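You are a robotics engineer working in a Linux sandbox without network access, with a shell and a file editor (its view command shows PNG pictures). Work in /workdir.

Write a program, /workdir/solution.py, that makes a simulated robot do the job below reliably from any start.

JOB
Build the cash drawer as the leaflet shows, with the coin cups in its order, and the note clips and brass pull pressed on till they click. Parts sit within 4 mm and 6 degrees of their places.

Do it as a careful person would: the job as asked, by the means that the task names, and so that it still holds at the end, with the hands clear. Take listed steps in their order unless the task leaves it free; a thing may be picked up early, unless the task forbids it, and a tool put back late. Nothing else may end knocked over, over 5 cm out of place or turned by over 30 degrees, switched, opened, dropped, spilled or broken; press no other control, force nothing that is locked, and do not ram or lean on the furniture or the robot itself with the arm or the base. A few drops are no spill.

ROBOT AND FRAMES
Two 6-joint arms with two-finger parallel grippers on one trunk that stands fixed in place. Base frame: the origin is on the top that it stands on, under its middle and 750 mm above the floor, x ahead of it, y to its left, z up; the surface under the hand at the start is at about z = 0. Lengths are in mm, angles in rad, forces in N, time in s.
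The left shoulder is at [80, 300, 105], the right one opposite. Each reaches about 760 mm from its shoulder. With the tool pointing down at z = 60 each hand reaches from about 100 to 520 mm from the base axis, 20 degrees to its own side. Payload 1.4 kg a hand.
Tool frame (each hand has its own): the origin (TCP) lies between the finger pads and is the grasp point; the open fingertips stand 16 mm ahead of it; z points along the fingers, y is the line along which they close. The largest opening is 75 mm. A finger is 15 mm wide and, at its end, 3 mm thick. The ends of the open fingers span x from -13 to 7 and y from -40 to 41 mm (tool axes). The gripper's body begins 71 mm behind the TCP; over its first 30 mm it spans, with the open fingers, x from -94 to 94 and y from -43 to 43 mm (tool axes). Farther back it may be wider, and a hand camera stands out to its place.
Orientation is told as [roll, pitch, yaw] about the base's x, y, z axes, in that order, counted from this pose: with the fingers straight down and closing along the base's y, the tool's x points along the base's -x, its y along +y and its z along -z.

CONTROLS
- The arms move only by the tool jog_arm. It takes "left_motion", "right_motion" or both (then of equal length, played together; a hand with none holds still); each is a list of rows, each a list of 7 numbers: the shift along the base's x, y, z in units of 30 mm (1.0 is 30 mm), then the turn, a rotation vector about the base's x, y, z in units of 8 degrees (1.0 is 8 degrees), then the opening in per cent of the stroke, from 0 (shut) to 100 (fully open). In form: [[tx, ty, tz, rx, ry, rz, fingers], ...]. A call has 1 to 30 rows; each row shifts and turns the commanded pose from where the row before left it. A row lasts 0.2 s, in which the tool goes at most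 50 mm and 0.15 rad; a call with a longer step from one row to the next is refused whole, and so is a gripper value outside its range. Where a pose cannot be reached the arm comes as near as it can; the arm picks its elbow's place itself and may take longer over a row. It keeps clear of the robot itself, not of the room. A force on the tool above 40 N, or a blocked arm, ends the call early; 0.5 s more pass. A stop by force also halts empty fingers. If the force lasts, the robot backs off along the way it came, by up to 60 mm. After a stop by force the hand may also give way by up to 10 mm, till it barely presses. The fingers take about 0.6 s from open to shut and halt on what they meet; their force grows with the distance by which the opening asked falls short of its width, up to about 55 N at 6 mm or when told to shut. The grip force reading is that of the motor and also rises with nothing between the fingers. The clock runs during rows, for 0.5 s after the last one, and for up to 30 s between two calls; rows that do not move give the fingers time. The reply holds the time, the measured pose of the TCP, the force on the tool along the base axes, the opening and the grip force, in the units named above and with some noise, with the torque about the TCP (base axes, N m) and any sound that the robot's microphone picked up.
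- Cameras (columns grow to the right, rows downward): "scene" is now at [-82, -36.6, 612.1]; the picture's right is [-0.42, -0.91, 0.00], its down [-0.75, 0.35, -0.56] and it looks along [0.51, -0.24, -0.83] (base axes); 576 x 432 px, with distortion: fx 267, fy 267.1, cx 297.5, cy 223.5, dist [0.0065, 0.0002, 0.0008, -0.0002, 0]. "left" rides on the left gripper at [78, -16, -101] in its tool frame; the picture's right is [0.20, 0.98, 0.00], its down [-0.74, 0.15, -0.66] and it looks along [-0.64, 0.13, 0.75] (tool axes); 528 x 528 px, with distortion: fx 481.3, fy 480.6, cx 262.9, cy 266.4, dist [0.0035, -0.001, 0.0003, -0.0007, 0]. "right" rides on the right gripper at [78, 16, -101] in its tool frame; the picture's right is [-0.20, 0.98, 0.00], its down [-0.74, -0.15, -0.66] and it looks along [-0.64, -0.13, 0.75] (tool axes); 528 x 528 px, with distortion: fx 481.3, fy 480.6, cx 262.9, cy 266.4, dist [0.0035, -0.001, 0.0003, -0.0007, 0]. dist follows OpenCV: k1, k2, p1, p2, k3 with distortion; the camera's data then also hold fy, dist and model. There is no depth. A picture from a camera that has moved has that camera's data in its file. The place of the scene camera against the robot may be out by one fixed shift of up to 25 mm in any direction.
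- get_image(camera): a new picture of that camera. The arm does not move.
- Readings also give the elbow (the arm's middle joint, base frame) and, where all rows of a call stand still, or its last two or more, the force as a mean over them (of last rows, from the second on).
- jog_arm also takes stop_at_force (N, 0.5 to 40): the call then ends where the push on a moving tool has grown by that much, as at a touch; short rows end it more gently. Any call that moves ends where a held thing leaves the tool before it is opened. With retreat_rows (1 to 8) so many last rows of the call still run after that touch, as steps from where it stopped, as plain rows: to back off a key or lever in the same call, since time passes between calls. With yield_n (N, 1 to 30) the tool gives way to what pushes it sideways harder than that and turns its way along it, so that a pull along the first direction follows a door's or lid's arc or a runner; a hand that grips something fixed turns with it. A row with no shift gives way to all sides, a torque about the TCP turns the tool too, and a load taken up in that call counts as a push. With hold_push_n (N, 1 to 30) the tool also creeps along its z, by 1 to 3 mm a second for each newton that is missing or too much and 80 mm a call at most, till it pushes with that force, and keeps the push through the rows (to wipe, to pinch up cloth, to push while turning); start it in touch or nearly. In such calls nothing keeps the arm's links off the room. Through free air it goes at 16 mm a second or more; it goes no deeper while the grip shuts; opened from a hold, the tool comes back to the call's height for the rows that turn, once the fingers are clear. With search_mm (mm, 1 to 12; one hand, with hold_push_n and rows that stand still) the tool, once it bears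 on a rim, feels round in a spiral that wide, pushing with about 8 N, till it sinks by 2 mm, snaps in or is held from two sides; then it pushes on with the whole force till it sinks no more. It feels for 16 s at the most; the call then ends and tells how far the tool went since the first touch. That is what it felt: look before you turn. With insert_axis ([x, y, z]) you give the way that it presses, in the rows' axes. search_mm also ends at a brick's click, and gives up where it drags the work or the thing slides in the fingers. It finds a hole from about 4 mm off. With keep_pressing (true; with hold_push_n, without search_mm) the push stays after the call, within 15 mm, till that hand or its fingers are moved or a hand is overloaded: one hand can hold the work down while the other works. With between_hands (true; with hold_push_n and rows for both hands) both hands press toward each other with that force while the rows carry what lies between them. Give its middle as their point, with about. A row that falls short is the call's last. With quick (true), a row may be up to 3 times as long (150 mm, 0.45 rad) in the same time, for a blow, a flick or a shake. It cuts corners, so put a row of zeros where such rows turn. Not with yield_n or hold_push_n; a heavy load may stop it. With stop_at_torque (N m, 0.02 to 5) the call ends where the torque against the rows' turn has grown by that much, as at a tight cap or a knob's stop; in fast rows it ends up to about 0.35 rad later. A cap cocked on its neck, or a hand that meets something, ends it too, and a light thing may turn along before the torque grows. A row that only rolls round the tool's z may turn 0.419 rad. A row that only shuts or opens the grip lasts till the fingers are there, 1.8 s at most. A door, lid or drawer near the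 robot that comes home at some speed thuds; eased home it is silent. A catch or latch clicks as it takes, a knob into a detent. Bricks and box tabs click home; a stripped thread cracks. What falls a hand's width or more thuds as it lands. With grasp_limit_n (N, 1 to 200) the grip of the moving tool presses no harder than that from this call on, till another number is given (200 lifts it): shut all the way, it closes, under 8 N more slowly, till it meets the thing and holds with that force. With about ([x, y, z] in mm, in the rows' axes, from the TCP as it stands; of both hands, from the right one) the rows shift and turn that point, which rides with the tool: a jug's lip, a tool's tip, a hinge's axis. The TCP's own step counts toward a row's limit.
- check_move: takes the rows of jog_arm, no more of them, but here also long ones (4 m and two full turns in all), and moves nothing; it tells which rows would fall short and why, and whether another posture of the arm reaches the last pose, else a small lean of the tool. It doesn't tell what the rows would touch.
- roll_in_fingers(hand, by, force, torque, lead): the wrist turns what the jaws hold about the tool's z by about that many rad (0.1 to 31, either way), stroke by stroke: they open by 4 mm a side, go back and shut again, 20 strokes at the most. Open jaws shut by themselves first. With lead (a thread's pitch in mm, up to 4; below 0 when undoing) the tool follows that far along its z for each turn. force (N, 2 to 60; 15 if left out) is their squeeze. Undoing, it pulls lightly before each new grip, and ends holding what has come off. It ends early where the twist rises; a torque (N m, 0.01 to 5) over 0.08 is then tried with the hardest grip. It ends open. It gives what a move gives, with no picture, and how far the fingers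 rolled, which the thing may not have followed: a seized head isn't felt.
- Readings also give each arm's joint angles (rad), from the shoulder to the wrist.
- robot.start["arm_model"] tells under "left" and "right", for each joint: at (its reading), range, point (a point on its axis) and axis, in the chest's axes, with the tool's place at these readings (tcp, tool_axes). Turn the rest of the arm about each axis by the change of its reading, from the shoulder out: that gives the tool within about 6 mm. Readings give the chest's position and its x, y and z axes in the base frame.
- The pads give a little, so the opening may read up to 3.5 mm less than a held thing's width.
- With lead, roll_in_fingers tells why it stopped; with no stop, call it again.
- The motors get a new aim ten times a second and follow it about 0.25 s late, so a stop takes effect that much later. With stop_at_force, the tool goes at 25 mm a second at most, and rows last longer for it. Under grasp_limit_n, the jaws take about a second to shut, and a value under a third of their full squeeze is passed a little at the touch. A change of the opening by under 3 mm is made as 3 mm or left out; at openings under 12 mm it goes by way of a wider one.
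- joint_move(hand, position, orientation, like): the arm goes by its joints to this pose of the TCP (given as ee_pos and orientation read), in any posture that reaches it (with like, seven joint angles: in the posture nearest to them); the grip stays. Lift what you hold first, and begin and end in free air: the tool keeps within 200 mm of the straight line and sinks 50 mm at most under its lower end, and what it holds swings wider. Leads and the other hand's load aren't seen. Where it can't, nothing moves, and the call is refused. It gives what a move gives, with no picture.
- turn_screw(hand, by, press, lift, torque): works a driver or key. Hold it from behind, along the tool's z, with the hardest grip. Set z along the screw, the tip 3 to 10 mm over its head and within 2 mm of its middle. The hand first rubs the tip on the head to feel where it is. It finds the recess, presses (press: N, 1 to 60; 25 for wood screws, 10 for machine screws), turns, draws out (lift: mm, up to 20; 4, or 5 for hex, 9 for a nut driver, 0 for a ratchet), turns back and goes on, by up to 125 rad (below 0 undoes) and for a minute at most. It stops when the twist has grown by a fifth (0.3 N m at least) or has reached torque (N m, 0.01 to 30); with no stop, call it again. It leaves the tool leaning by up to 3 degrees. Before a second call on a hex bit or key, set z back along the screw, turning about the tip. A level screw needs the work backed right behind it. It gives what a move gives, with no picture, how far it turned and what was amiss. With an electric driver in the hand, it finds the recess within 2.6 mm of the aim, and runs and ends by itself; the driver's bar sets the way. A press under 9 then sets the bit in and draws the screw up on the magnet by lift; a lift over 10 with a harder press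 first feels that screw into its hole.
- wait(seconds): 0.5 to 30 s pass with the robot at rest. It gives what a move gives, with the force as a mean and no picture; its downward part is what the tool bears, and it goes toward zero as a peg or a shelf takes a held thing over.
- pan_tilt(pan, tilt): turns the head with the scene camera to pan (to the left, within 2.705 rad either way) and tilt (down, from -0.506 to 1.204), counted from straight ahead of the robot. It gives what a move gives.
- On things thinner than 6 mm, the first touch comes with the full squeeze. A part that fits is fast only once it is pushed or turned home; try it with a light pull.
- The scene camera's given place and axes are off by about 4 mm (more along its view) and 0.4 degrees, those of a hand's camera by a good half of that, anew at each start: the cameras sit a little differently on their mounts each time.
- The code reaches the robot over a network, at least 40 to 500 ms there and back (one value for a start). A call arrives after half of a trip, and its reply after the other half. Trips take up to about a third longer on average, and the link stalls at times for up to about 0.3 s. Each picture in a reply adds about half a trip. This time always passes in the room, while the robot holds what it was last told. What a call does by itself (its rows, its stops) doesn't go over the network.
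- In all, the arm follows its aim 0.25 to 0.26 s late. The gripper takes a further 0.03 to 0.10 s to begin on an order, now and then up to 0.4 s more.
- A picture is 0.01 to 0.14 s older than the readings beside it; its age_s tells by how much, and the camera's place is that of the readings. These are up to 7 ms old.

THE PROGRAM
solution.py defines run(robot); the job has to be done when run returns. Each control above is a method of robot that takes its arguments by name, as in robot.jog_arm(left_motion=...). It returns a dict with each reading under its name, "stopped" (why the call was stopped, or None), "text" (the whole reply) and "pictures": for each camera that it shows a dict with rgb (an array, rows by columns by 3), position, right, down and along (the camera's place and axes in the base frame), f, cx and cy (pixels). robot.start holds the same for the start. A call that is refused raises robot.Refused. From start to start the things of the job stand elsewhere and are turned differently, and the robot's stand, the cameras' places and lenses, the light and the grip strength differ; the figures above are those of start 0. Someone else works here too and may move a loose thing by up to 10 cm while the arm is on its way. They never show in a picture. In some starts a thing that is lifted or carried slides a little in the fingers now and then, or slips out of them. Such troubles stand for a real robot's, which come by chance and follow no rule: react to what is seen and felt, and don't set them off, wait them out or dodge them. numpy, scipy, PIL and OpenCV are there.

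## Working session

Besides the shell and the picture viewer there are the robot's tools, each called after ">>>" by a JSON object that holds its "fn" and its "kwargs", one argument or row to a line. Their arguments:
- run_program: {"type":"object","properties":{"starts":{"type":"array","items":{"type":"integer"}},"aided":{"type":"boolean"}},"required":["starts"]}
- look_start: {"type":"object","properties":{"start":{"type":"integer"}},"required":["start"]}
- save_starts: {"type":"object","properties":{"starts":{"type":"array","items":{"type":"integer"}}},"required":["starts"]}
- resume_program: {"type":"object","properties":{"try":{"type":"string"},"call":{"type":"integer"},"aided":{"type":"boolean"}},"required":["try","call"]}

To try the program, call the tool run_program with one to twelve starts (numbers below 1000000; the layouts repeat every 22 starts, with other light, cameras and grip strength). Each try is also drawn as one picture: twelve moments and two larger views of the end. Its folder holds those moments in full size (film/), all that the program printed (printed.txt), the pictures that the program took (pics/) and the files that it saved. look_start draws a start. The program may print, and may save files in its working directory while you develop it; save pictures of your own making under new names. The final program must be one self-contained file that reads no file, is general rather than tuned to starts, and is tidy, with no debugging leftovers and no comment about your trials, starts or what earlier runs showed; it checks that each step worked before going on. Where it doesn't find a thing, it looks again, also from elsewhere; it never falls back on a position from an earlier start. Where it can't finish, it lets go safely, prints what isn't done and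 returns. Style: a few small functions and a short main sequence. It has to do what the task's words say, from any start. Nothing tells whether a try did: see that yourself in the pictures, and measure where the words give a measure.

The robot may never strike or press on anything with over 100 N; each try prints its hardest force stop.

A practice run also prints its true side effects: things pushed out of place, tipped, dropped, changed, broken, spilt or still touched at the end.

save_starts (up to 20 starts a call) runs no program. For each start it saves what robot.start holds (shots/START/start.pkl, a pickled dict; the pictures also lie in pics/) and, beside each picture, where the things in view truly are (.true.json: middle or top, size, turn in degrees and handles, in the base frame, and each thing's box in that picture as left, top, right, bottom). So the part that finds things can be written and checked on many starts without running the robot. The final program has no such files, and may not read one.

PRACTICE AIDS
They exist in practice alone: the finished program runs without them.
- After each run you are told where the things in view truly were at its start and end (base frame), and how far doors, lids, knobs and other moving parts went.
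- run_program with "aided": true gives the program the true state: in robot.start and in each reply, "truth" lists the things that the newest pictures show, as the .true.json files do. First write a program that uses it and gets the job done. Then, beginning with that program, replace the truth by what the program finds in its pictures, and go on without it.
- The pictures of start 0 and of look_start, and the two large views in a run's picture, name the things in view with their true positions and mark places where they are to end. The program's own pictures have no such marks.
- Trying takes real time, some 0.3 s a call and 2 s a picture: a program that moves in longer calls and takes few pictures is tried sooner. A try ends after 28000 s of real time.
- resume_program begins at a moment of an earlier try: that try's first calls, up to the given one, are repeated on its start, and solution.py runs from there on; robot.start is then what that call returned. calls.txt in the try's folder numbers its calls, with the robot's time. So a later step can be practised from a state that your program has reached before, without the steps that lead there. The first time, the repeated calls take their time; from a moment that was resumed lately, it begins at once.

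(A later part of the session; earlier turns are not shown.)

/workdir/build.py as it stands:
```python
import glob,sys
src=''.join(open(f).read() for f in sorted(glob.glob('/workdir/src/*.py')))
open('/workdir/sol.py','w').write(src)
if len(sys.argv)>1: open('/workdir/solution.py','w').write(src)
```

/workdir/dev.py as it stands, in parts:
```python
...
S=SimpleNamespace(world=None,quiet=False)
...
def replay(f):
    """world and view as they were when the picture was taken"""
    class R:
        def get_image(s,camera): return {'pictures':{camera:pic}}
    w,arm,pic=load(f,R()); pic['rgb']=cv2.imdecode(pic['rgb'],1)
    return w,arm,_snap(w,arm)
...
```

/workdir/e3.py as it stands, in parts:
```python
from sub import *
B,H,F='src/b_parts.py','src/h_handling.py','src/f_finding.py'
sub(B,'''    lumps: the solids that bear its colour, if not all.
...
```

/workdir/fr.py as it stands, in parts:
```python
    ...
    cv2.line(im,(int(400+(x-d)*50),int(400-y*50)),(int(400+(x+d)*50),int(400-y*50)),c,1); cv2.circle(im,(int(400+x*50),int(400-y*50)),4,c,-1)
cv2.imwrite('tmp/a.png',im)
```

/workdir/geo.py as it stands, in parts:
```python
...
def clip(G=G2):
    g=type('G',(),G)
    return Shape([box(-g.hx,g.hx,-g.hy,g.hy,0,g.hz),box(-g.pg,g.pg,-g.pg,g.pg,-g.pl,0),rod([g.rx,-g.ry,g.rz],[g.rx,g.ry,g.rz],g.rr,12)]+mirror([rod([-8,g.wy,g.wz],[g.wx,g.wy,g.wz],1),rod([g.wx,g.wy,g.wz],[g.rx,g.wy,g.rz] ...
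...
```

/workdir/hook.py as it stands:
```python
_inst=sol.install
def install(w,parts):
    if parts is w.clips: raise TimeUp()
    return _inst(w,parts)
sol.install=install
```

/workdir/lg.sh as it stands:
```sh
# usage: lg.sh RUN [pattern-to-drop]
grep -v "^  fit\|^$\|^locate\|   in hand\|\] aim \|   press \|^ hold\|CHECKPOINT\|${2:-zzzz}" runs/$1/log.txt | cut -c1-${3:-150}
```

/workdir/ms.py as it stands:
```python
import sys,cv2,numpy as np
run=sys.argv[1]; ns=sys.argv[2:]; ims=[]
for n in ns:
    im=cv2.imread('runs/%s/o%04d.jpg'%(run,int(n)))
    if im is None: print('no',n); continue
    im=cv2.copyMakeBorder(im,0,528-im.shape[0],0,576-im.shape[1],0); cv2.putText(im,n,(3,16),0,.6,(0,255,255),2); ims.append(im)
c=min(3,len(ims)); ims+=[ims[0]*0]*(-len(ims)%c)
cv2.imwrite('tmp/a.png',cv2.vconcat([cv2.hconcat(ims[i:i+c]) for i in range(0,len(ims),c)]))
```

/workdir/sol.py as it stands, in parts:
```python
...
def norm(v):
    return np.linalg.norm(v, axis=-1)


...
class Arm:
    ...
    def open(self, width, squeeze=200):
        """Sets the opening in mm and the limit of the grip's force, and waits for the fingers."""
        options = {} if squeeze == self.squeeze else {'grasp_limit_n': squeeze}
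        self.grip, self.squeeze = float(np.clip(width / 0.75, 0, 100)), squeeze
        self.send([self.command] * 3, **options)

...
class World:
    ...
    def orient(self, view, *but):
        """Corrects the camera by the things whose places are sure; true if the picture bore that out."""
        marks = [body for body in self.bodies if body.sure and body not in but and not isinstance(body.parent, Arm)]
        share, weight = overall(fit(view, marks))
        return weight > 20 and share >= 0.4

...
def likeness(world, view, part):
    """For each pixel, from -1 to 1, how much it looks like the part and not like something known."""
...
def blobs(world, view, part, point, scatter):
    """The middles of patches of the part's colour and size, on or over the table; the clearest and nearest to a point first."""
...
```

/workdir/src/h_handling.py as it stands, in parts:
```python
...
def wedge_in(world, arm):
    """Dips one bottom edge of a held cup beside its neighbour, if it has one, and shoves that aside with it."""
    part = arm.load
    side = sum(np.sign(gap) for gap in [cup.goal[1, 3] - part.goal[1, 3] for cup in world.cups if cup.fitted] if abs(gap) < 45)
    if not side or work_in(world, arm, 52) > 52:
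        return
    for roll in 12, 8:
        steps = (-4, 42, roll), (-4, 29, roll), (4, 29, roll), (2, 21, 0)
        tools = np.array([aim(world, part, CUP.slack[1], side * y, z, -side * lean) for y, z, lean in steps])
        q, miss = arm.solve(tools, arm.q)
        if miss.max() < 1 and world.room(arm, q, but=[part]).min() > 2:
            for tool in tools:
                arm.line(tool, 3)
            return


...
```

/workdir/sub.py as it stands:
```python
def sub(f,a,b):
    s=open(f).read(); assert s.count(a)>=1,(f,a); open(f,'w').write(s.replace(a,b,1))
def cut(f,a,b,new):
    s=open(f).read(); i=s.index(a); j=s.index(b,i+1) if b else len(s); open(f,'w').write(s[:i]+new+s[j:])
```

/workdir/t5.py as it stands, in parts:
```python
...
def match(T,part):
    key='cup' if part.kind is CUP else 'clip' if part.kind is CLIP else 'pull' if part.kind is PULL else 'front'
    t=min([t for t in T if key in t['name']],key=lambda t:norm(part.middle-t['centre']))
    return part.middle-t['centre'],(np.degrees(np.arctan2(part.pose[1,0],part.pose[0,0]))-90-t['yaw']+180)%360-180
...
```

```bash
cd /workdir; sh lg.sh 040_start60 | head -120
```

```text
LEG yellow cup  left grasp 11 tilt 16 skew 0 -> home tilt 16 1s
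   over [364] T(-0.4 -0.1 0.1|-0 t0) C(1.1 -2.2)
   step [377] [0.3 0. ] top 61.1 (0.9 0.3 60.9 | 0.31 0.28 0.16) F 6 -8 3 
   step [378] [0.3 0. ] top 50.2 (0.3 -0.2 49.8 | 0.48 0.36 -0.02) F 5 -6 3 
   WORKED to 50.2 [378] (0.3 -0.2 49.8 | 0.48 0.36 -0.02)
   wedged [384] (-0.1 0.0 24.5 | -0.75 -0.33 0.04) F -4 6 -3
   step [385] [-0.6  0. ] top 17.7 (-0.5 -0.5 17.4 | -0.34 -0.27 -0.08) F -0 2 1 
   step [386] [-0.6  0. ] top 11.9 (-0.0 -0.5 11.6 | -0.45 -0.21 0.01) F -1 1 2 
   step [387] [-0.6  0. ] top 6.6 (-0.2 -1.0 6.3 | -0.56 -0.31 -0.01) F 0 0 2 
   step [389] [-0.6  0. ] top -0.1 (1.0 -0.1 -0.4 | -0.45 -0.44 -0.06) F 1 0 2 T(-0.8 4.1 2.4|0 t1) C(1.1 -2.2)
   step [391] [-0.6  0. ] top -0.6 (0.6 1.0 -0.9 | 0.42 -0.44 0.40) F 2 0 6 T(-0.4 3.5 0.9|-0 t0) C(1.1 -2.2)
   WORKED to -0.6 [391] (0.6 1.0 -0.9 | 0.42 -0.44 0.40)
 PLACED [396] True False (0.7 1.2 -1.1 | -0.22 -0.15 0.50) 2.0 T(-0.8 2.1 1.1|-0 t0) C(1.3 -1.2)
LEG red cup  left grasp 13 tilt 24 skew 0 -> home tilt 24 0s
   over [405] T(-0.4 1.7 0.3|0 t0) C(1.0 -1.6)
   wedged [417] (0.3 -0.2 75.8 | -0.24 -0.00 0.07) F 5 -6 3
   step [418] [0.3 0. ] top 66.1 (0.4 -0.6 66.0 | -0.02 0.16 -0.01) F 5 -6 3 
   step [419] [0.3 0. ] top 53.4 (0.3 0.7 53.1 | 0.46 0.28 0.19) F 6 -8 2 
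   step [420] [-0.6  0. ] top 40.7 (-2.3 -0.4 40.5 | 0.30 0.40 -0.10) F 6 -8 2 
   step [421] [-0.6  0. ] top 32.4 (1.0 -0.3 32.4 | -0.00 0.10 0.15) F 4 -7 4 
   step [423] [-0.6  0. ] top 33.4 (-0.4 1.6 33.1 | -0.28 -0.34 -0.09) F 5 -6 5 T(-1.1 2.0 0.9|-1 t0) C(1.0 -1.6)
   step [425] [-0.52  1.65] top 33.6 (-0.4 1.2 33.2 | -0.64 -0.39 0.01) F 4 -4 10 T(-1.1 2.3 0.8|-1 t1) C(1.1 -1.6)
   peck [425] [-1.65  1.82]
   step [431] [-1.65  1.82] top 33.5 (-1.3 2.4 33.3 | -0.39 -0.09 -0.01) F 4 -6 8 T(-0.3 1.2 0.7|0 t0) C(1.1 -1.6)
   peck [431] [-2.7  0. ]
   step [434] [-2.7  0. ] top 25.9 (-1.6 -0.4 25.8 | -0.04 -0.07 0.11) F 2 -3 2 
   step [435] [-1.65 -0.34] top 18.3 (-1.6 0.2 18.2 | 0.05 -0.07 0.29) F -1 1 0 
   step [436] [-1.23 -0.21] top 11.7 (-1.3 -0.5 11.5 | -0.23 -0.27 -0.14) F 1 -1 2 
   step [438] [-0.98 -0.12] top 6.4 (-1.0 -1.2 6.1 | -0.32 -0.52 -0.24) F 1 0 3 T(-0.4 1.8 0.9|-1 t1) C(1.1 -1.6)
   step [439] [-0.83 -0.07] top 1.0 (-1.3 -0.9 0.7 | -0.43 -0.36 -0.25) F -1 -1 2 
   step [441] [-0.74 -0.04] top -0.4 (-0.9 -1.3 -0.7 | -0.79 -0.21 -0.10) F -1 1 5 T(-0.7 2.7 0.7|-1 t1) C(1.1 -1.6)
   WORKED to -0.4 [441] (-0.9 -1.3 -0.7 | -0.79 -0.21 -0.10)
 PLACED [446] True False (-1.1 -0.5 -0.7 | 0.38 -0.12 -0.27) 1.7 T(-0.9 1.1 0.7|-0 t0) C(1.4 -1.3)
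LEG green cup  right grasp 4 tilt 8 skew 0 -> home tilt 8 0s
   over [455] T(0.3 1.8 0.1|0 t0) C(1.0 -1.4)
   step [468] [0.3 0. ] top 66.6 (0.6 0.4 66.5 | -0.15 -0.13 0.06) F 3 1 2 
   step [469] [0.3 0. ] top 59.1 (0.6 0.0 59.0 | -0.03 -0.08 -0.04) F 5 4 3 
   step [470] [-0.6  0. ] top 50.6 (-0.7 0.2 50.5 | 0.08 -0.25 0.23) F 4 2 2 
   WORKED to 50.6 [470] (-0.7 0.2 50.5 | 0.08 -0.25 0.23)
   wedged [476] (-0.3 2.5 22.0 | 0.20 0.02 -0.05) F 4 4 1
   step [477] [-0.6  0. ] top 13.4 (-0.6 -1.1 13.4 | -0.11 0.00 -0.08) F 2 2 1 
   step [478] [-0.6  0. ] top 4.9 (-0.4 1.0 4.8 | 0.06 -0.20 0.07) F 1 -2 2 
   step [480] [-0.6  0. ] top -0.4 (0.2 -1.0 -0.6 | -0.16 -0.20 0.08) F 0 0 5 T(-0.7 0.9 0.6|0 t0) C(1.2 -1.9)
   step [482] [-0.6  0. ] top -0.6 (-0.0 -0.7 -0.8 | -0.14 -0.14 0.07) F 4 3 10 T(-0.5 0.6 0.8|0 t0) C(1.2 -1.9)
   WORKED to -0.6 [482] (-0.0 -0.7 -0.8 | -0.14 -0.14 0.07)
 PLACED [487] True False (0.3 -0.5 -1.2 | 0.70 -0.12 0.12) 1.8 T(-0.8 1.5 1.2|0 t0) C(1.2 -2.6)
LEG blue cup  left grasp 5 tilt 8 skew 0 -> (130.0 -130.0 0.0 | 0.00 0.00 -99.17) 5s
   over [495] T(-0.9 1.1 -0.2|-0 t0) C(1.1 -2.4)
LEG blue cup  right grasp 7 tilt 1 skew 0 -> home tilt 0 0s
   over [518] T(-1.5 1.7 -0.0|-0 t0) C(0.5 -3.2)
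   wedged [529] (0.5 -0.6 75.1 | -0.08 -0.10 0.31) F 3 0 2
   step [530] [0.3 0. ] top 65.8 (0.8 0.0 65.7 | -0.14 -0.06 -0.08) F 4 -0 2 
   step [531] [0.3 0. ] top 56.0 (0.8 0.1 55.9 | -0.04 -0.06 0.06) F 3 0 3 
   step [532] [-0.6  0. ] top 47.1 (-0.4 0.1 47.0 | -0.10 0.08 -0.33) F 6 -0 2 
   step [533] [-0.6  0. ] top 39.7 (1.1 0.5 39.5 | 0.01 -0.31 -0.30) F 2 1 3 
   step [534] [-0.6  0. ] top 31.2 (-0.6 -0.2 31.1 | 0.00 -0.19 -0.24) F 2 1 2 
   step [535] [-0.6  0. ] top 22.8 (0.3 -0.2 22.7 | -0.02 -0.25 0.01) F -0 -0 3 
   step [536] [-0.6  0. ] top 14.8 (-0.0 0.0 14.6 | 0.10 -0.41 0.03) F 0 1 3 
   step [537] [-0.6  0. ] top 6.9 (0.0 -0.2 6.6 | 0.11 -0.51 -0.07) F 1 0 2 
   step [538] [-0.6  0. ] top -0.8 (-0.7 0.2 -1.0 | 0.10 -0.32 0.05) F -0 0 5 
   step [540] [-0.6  0. ] top -0.6 (0.4 -0.5 -1.0 | 0.19 -0.52 0.20) F 2 0 11 T(0.2 3.9 1.0|0 t0) C(0.6 -3.3)
   WORKED to -0.6 [540] (0.4 -0.5 -1.0 | 0.19 -0.52 0.20)
 PLACED [545] True False (0.6 0.4 -0.3 | 0.09 -0.46 0.14) 1.0 T(-0.2 3.1 0.4|0 t0) C(0.6 -3.3)
LEG black cup  left grasp 6 tilt 0 skew 0 -> (255.0 160.0 0.0 | 0.00 0.00 -86.89) 2s
   over [554] T(0.1 2.4 -0.1|0 t0) C(0.4 -3.2)
LEG black cup  right grasp 3 tilt 16 skew 0 -> home tilt 16 0s
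   over [577] T(-0.7 1.4 -0.2|0 t0) C(0.8 -3.2)
   step [590] [0.3 0. ] top 65.2 (1.3 -0.2 65.2 | -0.05 -0.04 0.14) F 1 0 2 
   step [591] [0.3 0. ] top 56.9 (0.2 0.3 56.9 | -0.12 0.03 -0.03) F 5 -1 3 
   step [592] [-0.6  0. ] top 48.2 (-0.6 0.2 48.2 | -0.01 -0.06 0.06) F 2 -0 3 
   WORKED to 48.2 [592] (-0.6 0.2 48.2 | -0.01 -0.06 0.06)
   wedged [598] (-0.4 1.9 19.3 | -0.31 0.11 -0.07) F 1 1 3
   step [599] [-0.6  0. ] top 9.3 (-0.1 -1.1 9.2 | -0.20 -0.04 -0.16) F -0 1 3 
   step [600] [-0.6  0. ] top 1.7 (-0.6 1.4 1.5 | 0.26 -0.14 0.13) F -1 -1 4 
   step [602] [-0.6  0. ] top 1.3 (0.4 0.6 1.0 | 0.44 -0.32 0.22) F 0 -1 9 T(0.0 4.0 2.0|0 t2) C(0.8 -3.4)
   WORKED to 1.3 [602] (0.4 0.6 1.0 | 0.44 -0.32 0.22)
 PLACED [607] True False (1.0 2.1 -0.8 | -0.06 -0.04 -0.25) 2.6 T(0.5 3.4 0.8|-0 t0) C(0.7 -3.5)
TIME UP
END t=1334 calls=607 real=886 cpu=70
```

```bash
cd /workdir; python - <<'E'
from sub import *
sub('src/h_handling.py','(4, 29, roll), (2, 21, 0)','(4, 29, roll), (-1, 19, 0)')
E
python build.py; rm hook.py from.txt; grep -n "pan_tilt" runs/035_start40/calls.txt | head -20; sh lg.sh 035_start40 | sed -n 120,137p; ls runs/035_start40/pics | sed -n '150,200p' | tr '\n' ' '
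```

```text
7:7 15.0 s pan_tilt
9:9 19.0 s pan_tilt
66:66 154.2 s pan_tilt
72:72 175.8 s pan_tilt
82:82 214.0 s pan_tilt
88:88 234.4 s pan_tilt
94:94 254.5 s pan_tilt
102:102 278.4 s pan_tilt
124:124 360.0 s pan_tilt
132:132 389.9 s pan_tilt
185:185 488.5 s pan_tilt
235:235 584.7 s pan_tilt
366:366 825.9 s pan_tilt
410:410 924.8 s pan_tilt
435:435 972.7 s pan_tilt
527:527 1264.4 s pan_tilt
640:640 1635.2 s pan_tilt
745:745 1972.6 s pan_tilt
853:853 2320.8 s pan_tilt
962:962 2684.9 s pan_tilt
   slide [349] [3.2  2.24] -> [ 0.51  0.88 18.53] F 1 0 3
   step [351] [0.51 0.88] top 13.7 (1.6 0.5 12.8 | -0.21 0.53 -0.08) F 6 2 1
   step [353] [1.6  0.51] top 11.0 (1.6 0.6 10.6 | -0.19 0.24 -0.04) F 0 0 2
   slide [354] [4.1  0.51] -> [ 3.12 -0.39 10.58] F -9 -2 1
   step [356] [ 3.12 -0.39] top 5.5 (1.7 0.7 4.8 | -0.18 0.36 0.05) F 5 1 1
   step [358] [1.69 0.74] top 4.0 (1.6 1.1 3.8 | -0.42 0.10 0.08) F -1 -1 5
   WORKED to 4.0 [358] (1.6 1.1 3.8 | -0.42 0.10 0.08)
 PLACED [363] True False (0.5 0.5 -0.7 | 0.15 0.09 -0.01) 1.1
HAS MOVED brass pull [367]
LOCATED brass pull [372] (417.5 -5.2 30.1 | 0.04 0.33 -0.17)
LEG divider  right grasp 12 tilt 1 skew 0 -> home tilt 0 0s
   [386] stopped in row 4 (right hand): the held thing left the tool; the commanded pose is now the measured one
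FOLLOW FAILED from [-0.9   0.38  1.61  1.23  1.6   0.64] to [0.14 0.18 1.64 1.4  1.59 0.1 ] at [-0.9   0.34  1.41  1.43  1.59  0.63] cmd [-0.9   0.34 
TRAVEL FAILED the right arm was stopped: stopped in row 4 (right hand): the held thing left the tool; the commanded pose is now the measured one [386]
divider: the right arm was stopped: stopped in row 4 (right hand): the held thing left the tool; the commanded pose is now the measured one
RECOVER [386] [('left', 75.0, False), ('right', 0.0, True)]
FOLLOW FAILED from [-0.9   0.34  1.41  1.43  1.59  0.63] to [-0.9   0.34  1.41  1.43  1.59  0.63] at [-0.9   0.34  1.41  1.43  1.59  0.63] cmd [-0.9  
 NOT CONFIRMED divider [395]
1117_right.png 1119_right.json 1119_right.png 1127_scene.json 1127_scene.png 1129_right.json 1129_right.png 1131_right.json 1131_right.png 1133_right.json 1133_right.png 1135_right.json 1135_right.png 1137_right.json 1137_right.png 1139_right.json 1139_right.png 1141_right.json 1141_right.png 1143_right.json 1143_right.png 1145_right.json 1145_right.png 1147_right.json 1147_right.png 1149_right.json 1149_right.png 114_scene.json 114_scene.png 1151_right.json 1151_right.png 1154_right.json 1154_right.png 1156_right.json 1156_right.png 1161_left.json 1161_left.png 1167_right.json 1167_right.png 1169_right.json 1169_right.png 116_left.json 116_left.png 1172_right.json 1172_right.png 1179_left.json 1179_left.png 1185_right.json 1185_right.png 1187_right.json 1187_right.png 
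```

```bash
cd /workdir; cat > x20.py <<'E'
from dev import *
S.quiet=2
w0,_,a=replay('runs/035_start40/v0367.pkl'); w1,_,b=replay('runs/035_start40/v0411.pkl')
d=norm(cv2.GaussianBlur(a.colour-b.colour,(0,0),.7))
D=np.clip(d*1500,0,255).astype(np.uint8)[...,None].repeat(3,2); D[(a.open*b.open)==0]=[90,0,0]
im=cv2.hconcat([cv2.resize(x,None,fx=1.15,fy=1.15,interpolation=cv2.INTER_CUBIC) for x in (a.rgb,b.rgb,D)])
z=cv2.hconcat([cv2.resize(x[120:320,376:576],(662,662),interpolation=cv2.INTER_CUBIC) for x in (a.rgb,b.rgb,D)])
cv2.imwrite('tmp/a.png',cv2.vconcat([im,z])[...,::-1]); print(np.percentile(d,[50,90,99]), a.camera.pose-b.camera.pose)
E
python x20.py
```

```text
[0.02 0.04 0.15] [[ 0.    0.    0.   -0.08]
 [ 0.   -0.    0.   -0.03]
 [ 0.   -0.    0.   -0.1 ]
 [ 0.    0.    0.    0.  ]]
```

View /workdir/tmp/a.png

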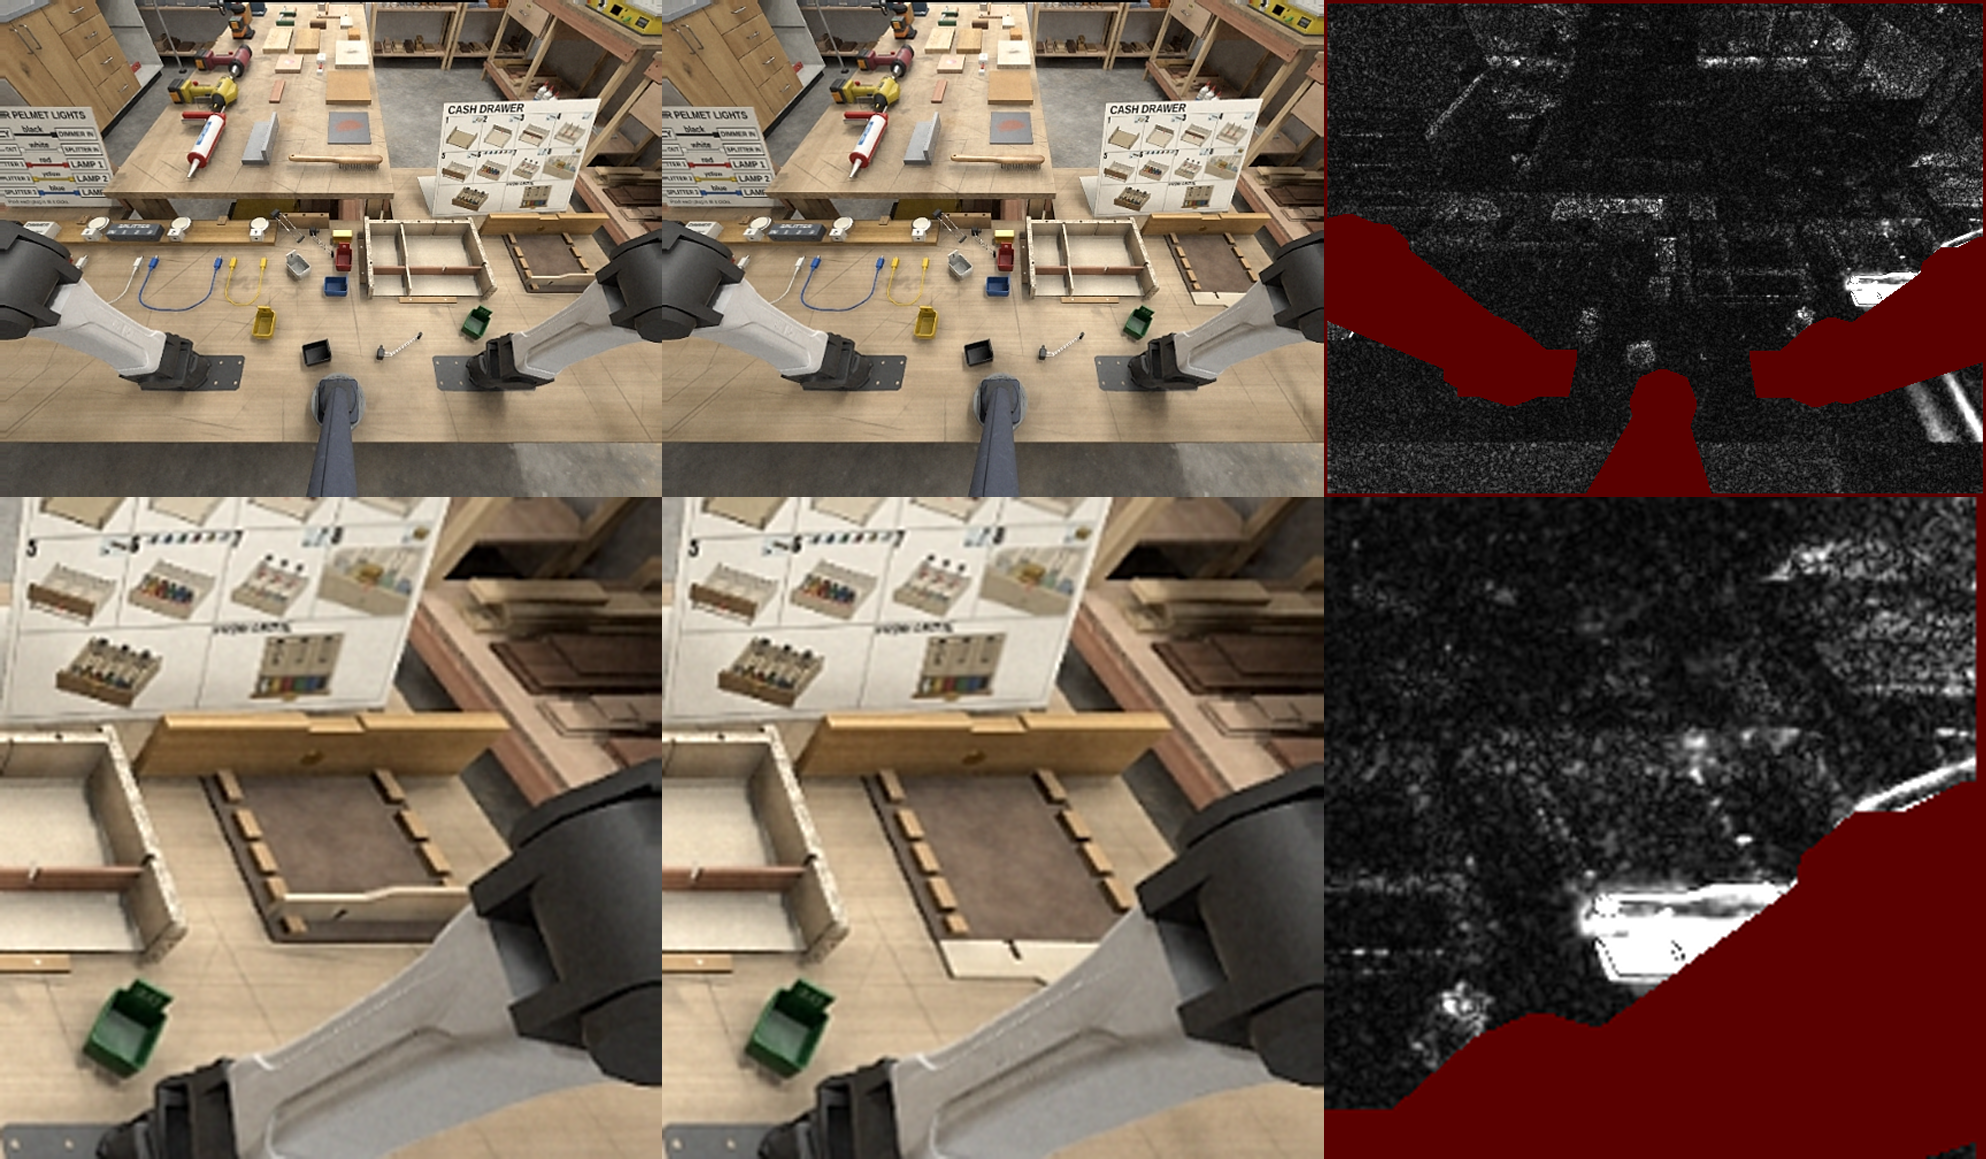

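```bash
cd /workdir; cat > x21.py <<'E'
from dev import *
S.quiet=2
ims=[]
for n in (393,395,397):
    w,_,v=replay('runs/035_start40/v%04d.pkl'%n); p=w.boards[3]; p.known=False; w.orient(v,p)
    L=likeness(w,v,p); D=((L+1)*127).clip(0,255).astype(np.uint8)[...,None].repeat(3,2)
    for u in blobs(w,v,p,np.array([272,-560,45]),80)[:3]: cv2.circle(D,tuple(map(int,u)),6,(255,0,0),2)
    ims.append(cv2.vconcat([v.rgb[::-1,::-1],D[::-1,::-1]]))
cv2.imwrite('tmp/a.png',cv2.hconcat(ims)[...,::-1])
E
python x21.py
```

```text
(no output)
```

View /workdir/tmp/a.png

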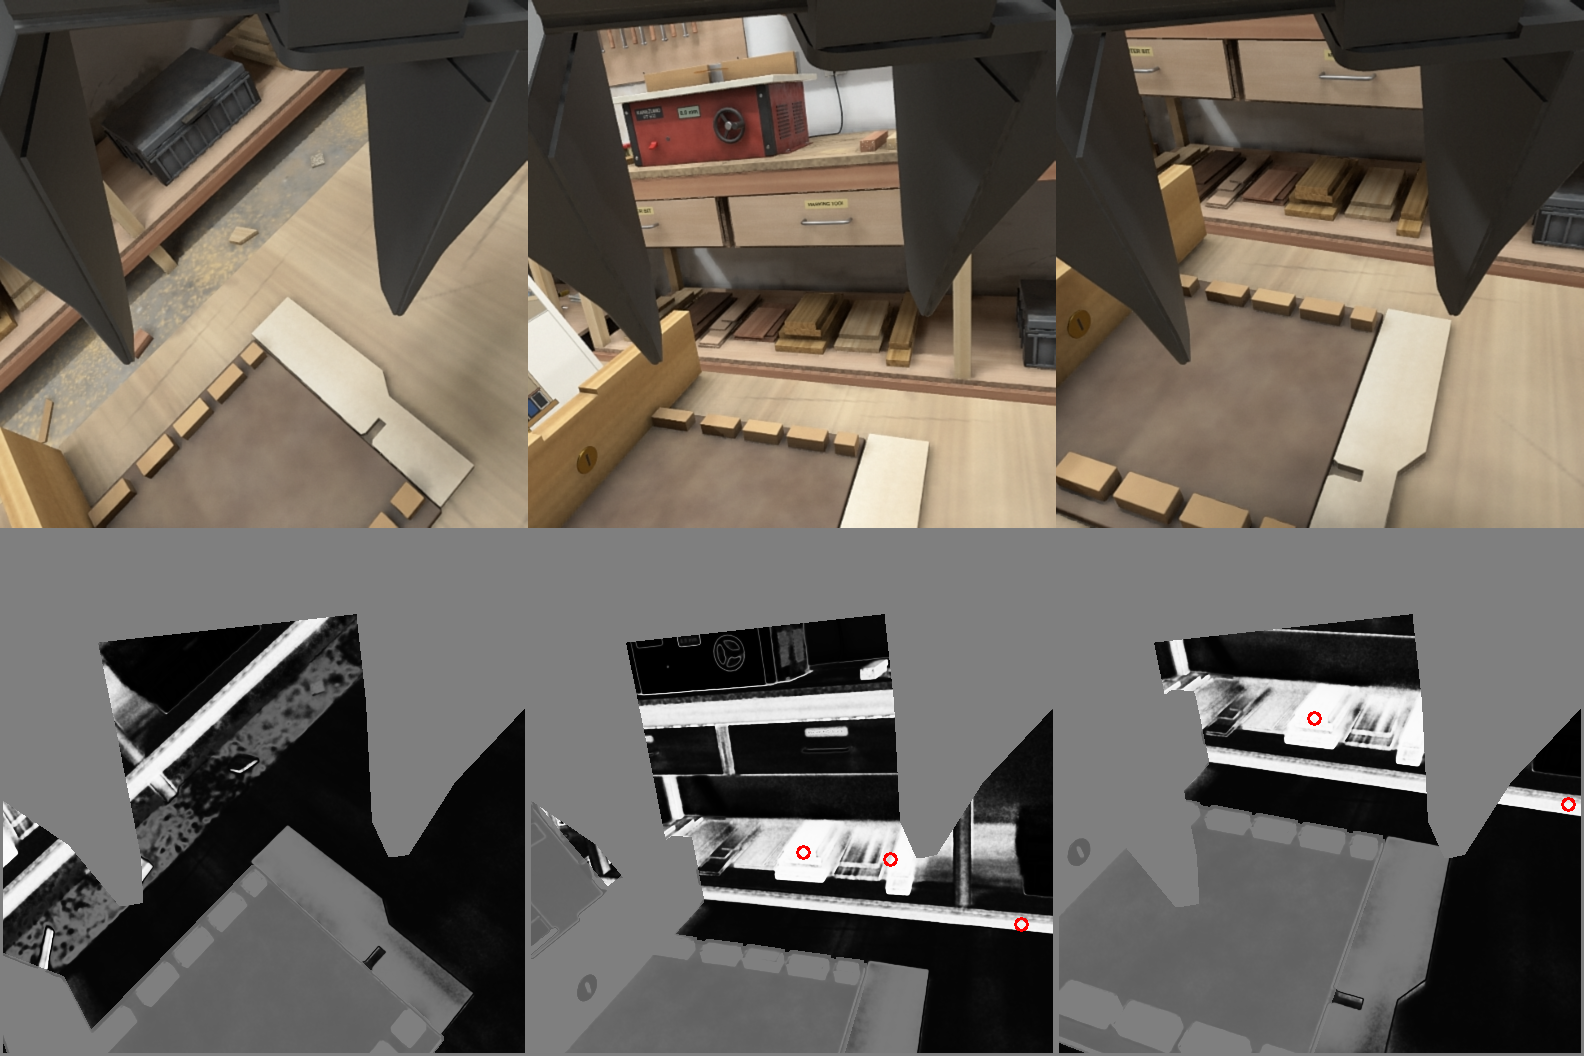

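```bash
cd /workdir; grep -B12 "held thing left\|slipped" runs/0*/log.txt | grep "LEG\|stopped in row\|slipped\|hold\|in hand" | grep -v "FAILED\|arm was stopped" | cut -c1-190 | tail -50
```

```text
runs/035_start36/log.txt-   in hand [818] (0.4 0.0 1.5 | -0.31 1.07 0.03) off (16.5 214.6 -25.8 | -90.83 1.65 -68.89)
runs/035_start36/log.txt:   [821] stopped in row 11 (left hand): the held thing left the tool; the commanded pose is now the measured one
runs/035_start40/log.txt-LEG divider  right grasp 12 tilt 1 skew 0 -> home tilt 0 0s
runs/035_start40/log.txt- hold [383] width 5.4 (1.3 -0.7 0.4 | 0.06 0.19 -0.07)
runs/035_start40/log.txt-   in hand [385] (-1.9 -0.0 -0.1 | -0.05 -1.31 -0.03) off (-62.9 -299.9 23.3 | -0.97 -0.81 -89.95)
runs/035_start40/log.txt:   [386] stopped in row 4 (right hand): the held thing left the tool; the commanded pose is now the measured one
runs/038_start25/log.txt-LEG brass pull ASIDE right grasp 35 tilt 0 skew 0 -> (375.0 -515.0 16.3 | 0.00 0.00 -5.79) 9s
runs/038_start25/log.txt- hold [299] width 23.0 (0.7 0.8 -0.7 | -0.01 -0.10 -0.19)
runs/038_start25/log.txt-   in hand [301] (-0.8 -0.0 -0.0 | 0.07 0.21 0.04) off (-48.8 110.9 -31.8 | 0.90 0.76 119.57) T(-0.2 -0.2 -0.2|0 t1) C(-0.8 1.6)
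runs/038_start25/log.txt:   [302] stopped in row 5 (right hand): the held thing left the tool; the commanded pose is now the measured one
runs/038_start53/log.txt- hold [721] width 23.0 (0.2 -0.7 0.6 | 0.04 0.08 -0.34)
runs/038_start53/log.txt:   [722] stops so far: 1 / stopped in row 7 (right hand): the held thing left the tool; the commanded pose is now the measured one
```

```bash
cd /workdir; sh lg.sh 038_start25 zzzz 190 | awk '/LEG oak/{p=1} p{print} /LEAFLET/{exit}' | grep -v "peck\|   step" | head -70
```

```text
LEG oak front  right grasp 14 tilt 8 skew 0 -> home tilt 8 1s
   over [336] T(-1.6 -1.5 0.2|-0 t0) C(-0.3 1.7)
   WORKED to 68.2 [355] (-2.8 -1.0 62.4 | -2.06 -0.33 0.29)
oak front: it does not go in
RECOVER [355] [('left', 75.1, False), ('right', 17.3, True)]
LOCATED oak front [371] (254.0 -19.3 95.0 | 0.14 -0.16 1.68)
LEG oak front  left grasp 27 tilt 8 skew 0 -> home tilt 8 0s
   over [380] T(-1.0 -2.7 -0.1|-1 t0) C(0.4 3.2)
   WORKED to 69.0 [398] (0.2 1.0 60.8 | 2.91 -0.42 -0.25)
oak front: it does not go in
RECOVER [398] [('left', 17.3, True), ('right', 74.7, False)]
LOCATED oak front [414] (170.2 -231.4 35.5 | -0.11 0.12 14.62)
LEG oak front  right grasp 14 tilt 8 skew 0 -> home tilt 8 0s
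   over [423] T(0.1 -1.6 -0.7|0 t0) C(-0.2 2.6)
   WORKED to 2.0 [453] (-0.2 0.4 0.7 | 0.46 -0.14 0.11)
 PLACED [458] True False (0.2 0.3 0.2 | 0.32 0.02 0.02) 1.2 T(-0.2 -2.0 0.8|-0 t0) C(-0.3 2.3)
LEAFLET ['white', 'yellow', 'red', 'green', 'blue', 'black'] [460]
```

```bash
cd /workdir; grep -v "^  fit" runs/038_start25/log.txt | awk '/LEG brass pull ASIDE/{p=1} p{print} /LEAFLET/{exit}' | cut -c1-175 | head -75; python ms.py 038_start25 343 347 355 388 392 398
```

```text
LEG brass pull ASIDE right grasp 35 tilt 0 skew 0 -> (375.0 -515.0 16.3 | 0.00 0.00 -5.79) 9s
   over [295] T(0.8 -0.5 -0.0|-1 t0) C(-0.9 1.6)
 hold [299] width 23.0 (0.7 0.8 -0.7 | -0.01 -0.10 -0.19)
   in hand [301] (-0.8 -0.0 -0.0 | 0.07 0.21 0.04) off (-48.8 110.9 -31.8 | 0.90 0.76 119.57) T(-0.2 -0.2 -0.2|0 t1) C(-0.8 1.6)
   [302] stopped in row 5 (right hand): the held thing left the tool; the commanded pose is now the measured one
FOLLOW FAILED from [1.17 0.75 1.11 1.41 1.57 0.63] to [-0.62  0.59  1.35  1.3   1.57  1.02] at [0.97 0.59 1.05 1.49 1.57 0.68] cmd [0.97 0.59 1.05 1.49 1.57 0.68] (241.1 55.8 
TRAVEL FAILED the right arm was stopped: stopped in row 5 (right hand): the held thing left the tool; the commanded pose is now the measured one [302] right [0.97 0.59 1.05 1.
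oak front: the right arm was stopped: stopped in row 5 (right hand): the held thing left the tool; the commanded pose is now the measured one
RECOVER [302] [('left', 75.1, False), ('right', 0.0, True)]
FOLLOW FAILED from [0.97 0.59 1.05 1.49 1.57 0.68] to [0.97 0.59 1.05 1.49 1.57 0.68] at [0.96 0.59 1.04 1.49 1.56 0.67] cmd [0.97 0.59 1.05 1.49 1.56 0.68] (241.2 55.8 121.9 
locate oak front [307]
LOCATED oak front [309] (441.4 -358.6 40.7 | -0.08 -0.05 0.15)
HAS MOVED brass pull [313]
locate brass pull [313]
 NOT CONFIRMED brass pull [317]
find brass pull [317]
 examine [243.34  53.14  45.  ] [317]
  weigh 319 0.57/44 score -27 rival -30 (249.3 51.4 103.2 | 3.65 30.57 -85.63) COLOUR
  weigh 321 0.47/77 score -49 rival -62 (248.6 62.3 118.0 | -31.01 -11.29 101.53) COLOUR
 examine [136.48  97.17  15.  ] [325]
  weigh 327 0.86/57 score 85 rival 55 (135.5 101.7 15.4 | 0.46 0.11 134.38) 
  weigh 329 0.84/58 score 89 rival 77 (135.1 101.4 17.4 | 0.86 0.41 134.45) 
FOUND brass pull [329] (134.8 101.7 16.4 | 0.02 0.03 134.01)
LOCATED brass pull [329] (134.8 101.7 16.4 | 0.02 0.03 134.01)
LEG oak front  right grasp 14 tilt 8 skew 0 -> home tilt 8 1s
   over [336] T(-1.6 -1.5 0.2|-0 t0) C(-0.3 1.7)
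 hold [341] width 17.8 (-0.1 -0.7 1.3 | -0.17 0.12 -0.11)
   in hand [343] (-7.5 0.2 25.3 | -2.20 6.23 2.07) off (215.1 -336.4 3.6 | -6.36 1.92 -2.11) T(-1.6 -9.8 1.4|2 t2) C(-0.3 1.7)
   in hand [346] (-7.4 0.2 25.3 | -2.24 6.22 2.08) off (-1.1 -0.5 72.0 | -0.62 0.15 0.08) T(-0.9 -9.7 0.0|2 t5) C(-0.3 1.7)
   in hand [348] (-2.5 -0.1 26.3 | -2.04 8.24 2.16) off (-1.4 -5.1 62.2 | -2.08 -0.02 -0.03) T(-0.6 -5.1 1.8|2 t4) C(-0.3 1.7)
   in hand [353] (-4.7 -0.4 28.2 | -0.88 14.49 2.74) off (-1.0 -0.1 53.0 | -6.46 -0.74 -1.05) T(0.0 -8.2 3.0|2 t2) C(-0.3 1.7)
   step [353] [-0.8  0. ] top 71.1 (-1.0 -0.1 53.0 | -6.46 -0.74 -1.05) F 1 2 2 T(0.0 -8.2 3.0|2 t2) C(-0.3 1.7)
   in hand [355] (-3.5 -0.4 27.6 | -0.82 15.85 2.58) off (-2.8 -1.0 62.4 | -2.06 -0.33 0.29) T(-0.3 -8.2 1.6|2 t5) C(-0.3 1.7)
   step [355] [-1.27  2.3 ] top 68.2 (-2.8 -1.0 62.4 | -2.06 -0.33 0.29) F 3 5 1 T(-0.3 -8.2 1.6|2 t5) C(-0.3 1.7)
   WORKED to 68.2 [355] (-2.8 -1.0 62.4 | -2.06 -0.33 0.29)
oak front: it does not go in
RECOVER [355] [('left', 75.1, False), ('right', 17.3, True)]
   in hand [359] (-3.4 -1.9 28.7 | 3.00 13.14 0.92) off (30.3 0.6 77.0 | 2.36 -4.63 1.03) T(-2.3 -10.0 3.0|2 t6) C(-0.3 1.7)
locate oak front [369]
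LOCATED oak front [371] (254.0 -19.3 95.0 | 0.14 -0.16 1.68)
LEG oak front  left grasp 27 tilt 8 skew 0 -> home tilt 8 0s
   over [380] T(-1.0 -2.7 -0.1|-1 t0) C(0.4 3.2)
 hold [384] width 17.8 (-1.0 -0.4 -0.3 | -0.10 -0.30 -0.20)
   in hand [386] (3.1 -0.4 18.3 | -1.17 11.40 -2.40) off (26.8 -3.1 65.7 | 10.80 -0.86 4.14) T(-0.6 -4.6 -3.6|-2 t1) C(0.4 3.2)
   in hand [389] (2.9 -0.3 19.3 | -1.34 13.50 -2.46) off (0.3 0.9 72.2 | 2.86 -0.25 0.13) T(-1.0 -4.5 -2.2|-2 t6) C(0.4 3.2)
   in hand [391] (3.2 -0.3 19.4 | -1.67 18.47 -2.49) off (-1.8 -1.8 63.0 | 4.68 -0.79 -0.53) T(-0.9 -2.7 -2.0|-3 t3) C(0.4 3.1)
   in hand [396] (3.4 -0.3 19.4 | -2.00 23.42 -2.52) off (0.9 0.3 58.7 | 4.58 -0.70 0.08) T(-0.6 -1.8 -1.7|-2 t1) C(0.4 3.1)
   step [396] [-0.8  0. ] top 71.6 (0.9 0.3 58.7 | 4.58 -0.70 0.08) F 0 -1 3 T(-0.6 -1.8 -1.7|-2 t1) C(0.4 3.1)
   in hand [398] (3.9 -0.2 19.4 | -2.16 25.86 -2.51) off (0.2 1.0 60.8 | 2.91 -0.42 -0.25) T(-0.9 -1.5 -1.8|-2 t2) C(0.4 3.1)
   step [398] [ 0.68 -1.39] top 69.0 (0.2 1.0 60.8 | 2.91 -0.42 -0.25) F 2 -5 2 T(-0.9 -1.5 -1.8|-2 t2) C(0.4 3.1)
   WORKED to 69.0 [398] (0.2 1.0 60.8 | 2.91 -0.42 -0.25)
oak front: it does not go in
RECOVER [398] [('left', 17.3, True), ('right', 74.7, False)]
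   in hand [402] (3.9 -0.4 19.6 | -1.54 25.91 -2.45) off (-59.9 -218.6 14.1 | 0.79 0.66 16.76) T(1.1 -1.6 -3.1|-3 t4) C(0.4 3.1)
locate oak front [412]
LOCATED oak front [414] (170.2 -231.4 35.5 | -0.11 0.12 14.62)
LEG oak front  right grasp 14 tilt 8 skew 0 -> home tilt 8 0s
   over [423] T(0.1 -1.6 -0.7|0 t0) C(-0.2 2.6)
 hold [427] width 17.8 (-1.2 -0.5 -0.2 | 0.33 -0.28 0.03)
   in hand [429] (0.1 0.1 -0.3 | 0.11 -0.03 -0.35) off (-56.9 -217.5 24.0 | 0.43 -0.48 14.60) T(-0.2 -2.3 -1.0|0 t1) C(-0.2 2.6)
   in hand [432] (0.1 0.1 -0.2 | 0.09 -0.05 -0.35) off (-1.1 -0.5 74.5 | -0.19 -0.06 0.10) T(-0.0 -2.5 -0.5|-0 t1) C(-0.2 2.6)
   in hand [434] (0.0 0.1 -0.2 | 0.07 -0.09 -0.35) off (-0.2 1.5 63.5 | 0.16 -0.23 0.07) T(0.1 -2.6 -0.5|-0 t1) C(-0.2 2.6)
   in hand [437] (0.1 0.1 -0.2 | 0.02 -0.10 -0.33) off (-0.8 0.3 50.6 | -0.02 -0.06 0.07) T(-0.3 -2.4 0.4|-0 t1) C(-0.2 2.6)
   step [437] [-0.8  0. ] top 50.7 (-0.8 0.3 50.6 | -0.02 -0.06 0.07) F 3 3 -0 T(-0.3 -2.4 0.4|-0 t1) C(-0.2 2.6)
   in hand [439] (0.1 0.1 -0.3 | 0.04 -0.13 -0.35) off (-0.9 0.5 42.8 | -0.01 -0.20 0.04) T(-0.2 -2.6 0.2|-0 t1) C(-0.2 2.6)
   step [439] [-0.8  0. ] top 42.9 (-0.9 0.5 42.8 | -0.01 -0.20 0.04) F 2 2 0 T(-0.2 -2.6 0.2|-0 t1) C(-0.2 2.6)
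   in hand [441] (0.1 0.1 -0.3 | 0.06 -0.12 -0.35) off (-1.2 0.4 33.9 | 0.07 -0.07 0.26) T(0.1 -2.6 0.1|-1 t1) C(-0.2 2.6)
   step [441] [-0.6  0. ] top 34.2 (-1.2 0.4 33.9 | 0.07 -0.07 0.26) F 0 1 0 T(0.1 -2.6 0.1|-1 t1) C(-0.2 2.6)
   in hand [443] (0.1 0.1 -0.3 | 0.08 -0.11 -0.35) off (-1.1 0.6 25.8 | 0.17 -0.21 0.21) T(0.0 -2.7 0.2|-0 t0) C(-0.2 2.6)
   step [443] [-0.6  0. ] top 26.3 (-1.1 0.6 25.8 | 0.17 -0.21 0.21) F -1 0 -1 T(0.0 -2.7 0.2|-0 t0) C(-0.2 2.6)
   in hand [445] (0.1 0.1 -0.2 | 0.08 -0.08 -0.34) off (-0.5 0.2 18.9 | 0.14 -0.19 0.12) T(0.4 -2.4 0.1|-0 t0) C(-0.2 2.6)
   step [445] [-0.6  0. ] top 19.3 (-0.5 0.2 18.9 | 0.14 -0.19 0.12) F -1 -0 -0 T(0.4 -2.4 0.1|-0 t0) C(-0.2 2.6)
   in hand [447] (0.1 0.1 -0.2 | 0.08 -0.05 -0.33) off (-0.5 0.2 11.5 | 0.23 -0.20 0.11) T(0.4 -2.3 0.5|-0 t0) C(-0.2 2.7)
   step [447] [-0.6  0. ] top 12.2 (-0.5 0.2 11.5 | 0.23 -0.20 0.11) F 0 0 1 T(0.4 -2.3 0.5|-0 t0) C(-0.2 2.7)
   in hand [449] (0.2 0.1 -0.3 | 0.09 -0.04 -0.32) off (-0.5 0.1 4.7 | 0.27 -0.21 0.07) T(0.3 -2.3 0.3|-0 t0) C(-0.2 2.7)
no 347
no 388
no 392[ WARN:0@0.008] global loadsave.cpp:275 findDecoder imread_('runs/038_start25/o0347.jpg'): can't open/read file: check file path/integrity
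[ WARN:0@0.010] global loadsave.cpp:275 findDecoder imread_('runs/038_start25/o0388.jpg'): can't open/read file: check file path/integrity
[ WARN:0@0.010] global loadsave.cpp:275 findDecoder imread_('runs/038_start25/o0392.jpg'): can't open/read file: check file path/integrity
```

View /workdir/tmp/a.png

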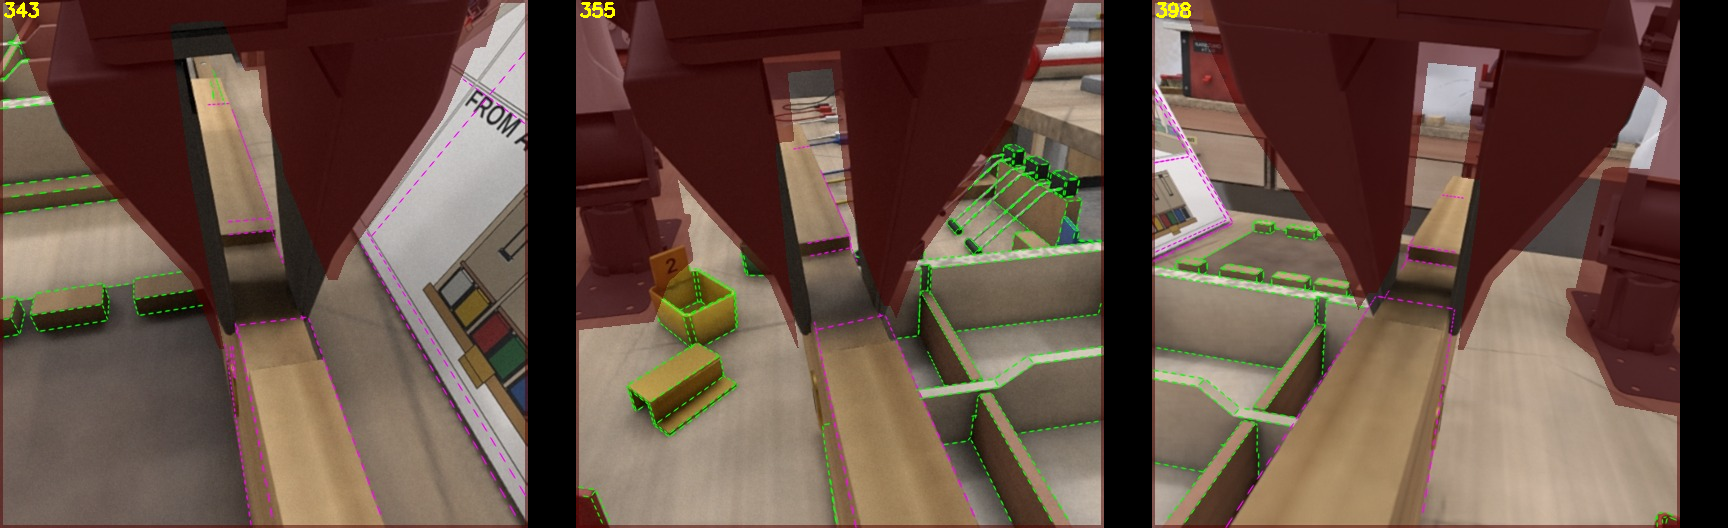

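```bash
cd /workdir; python - <<'E'
import re,glob
for f in sorted(glob.glob('runs/03[58]*/log.txt')):
    leg='';last=(0,0,0);n=0
    for l in open(f):
        if l.startswith('LEG'): leg=' '.join(l.split()[1:4]); last=(0,0,0); n=0
        m=re.match(r'   in hand \[(\d+)\] \((\S+) (\S+) (\S+) \| (\S+) (\S+) (\S+)\)',l)
        if m:
            v=list(map(float,m.groups())); c=(v[1],v[3],v[5]); n+=1
            if n<4 and (abs(c[1]-last[1])>4.5 or abs(c[0]-last[0])>5 or abs(c[2]-last[2])>6): print(f[5:17],leg,'look',n,int(v[0]),c)
            last=c
E
```

```text
035_start24/ blue cup left look 2 755 (-0.4, 4.3, -2.0)
038_start25/ oak front right look 1 343 (-7.5, 25.3, 6.23)
038_start25/ oak front left look 1 386 (3.1, 18.3, 11.4)
038_start44/ note clip right look 1 659 (-2.6, 3.9, 8.15)
038_start53/ note clip right look 1 584 (-5.3, 7.0, 9.77)
038_start53/ note clip right look 1 626 (5.0, 3.8, -6.35)
038_start54/ note clip right look 1 934 (-3.4, 6.4, 10.03)
038_start60/ cross rail right look 2 163 (-0.8, 5.3, -0.35)
038_start61/ note clip right look 1 651 (0.6, -4.6, -1.73)
```

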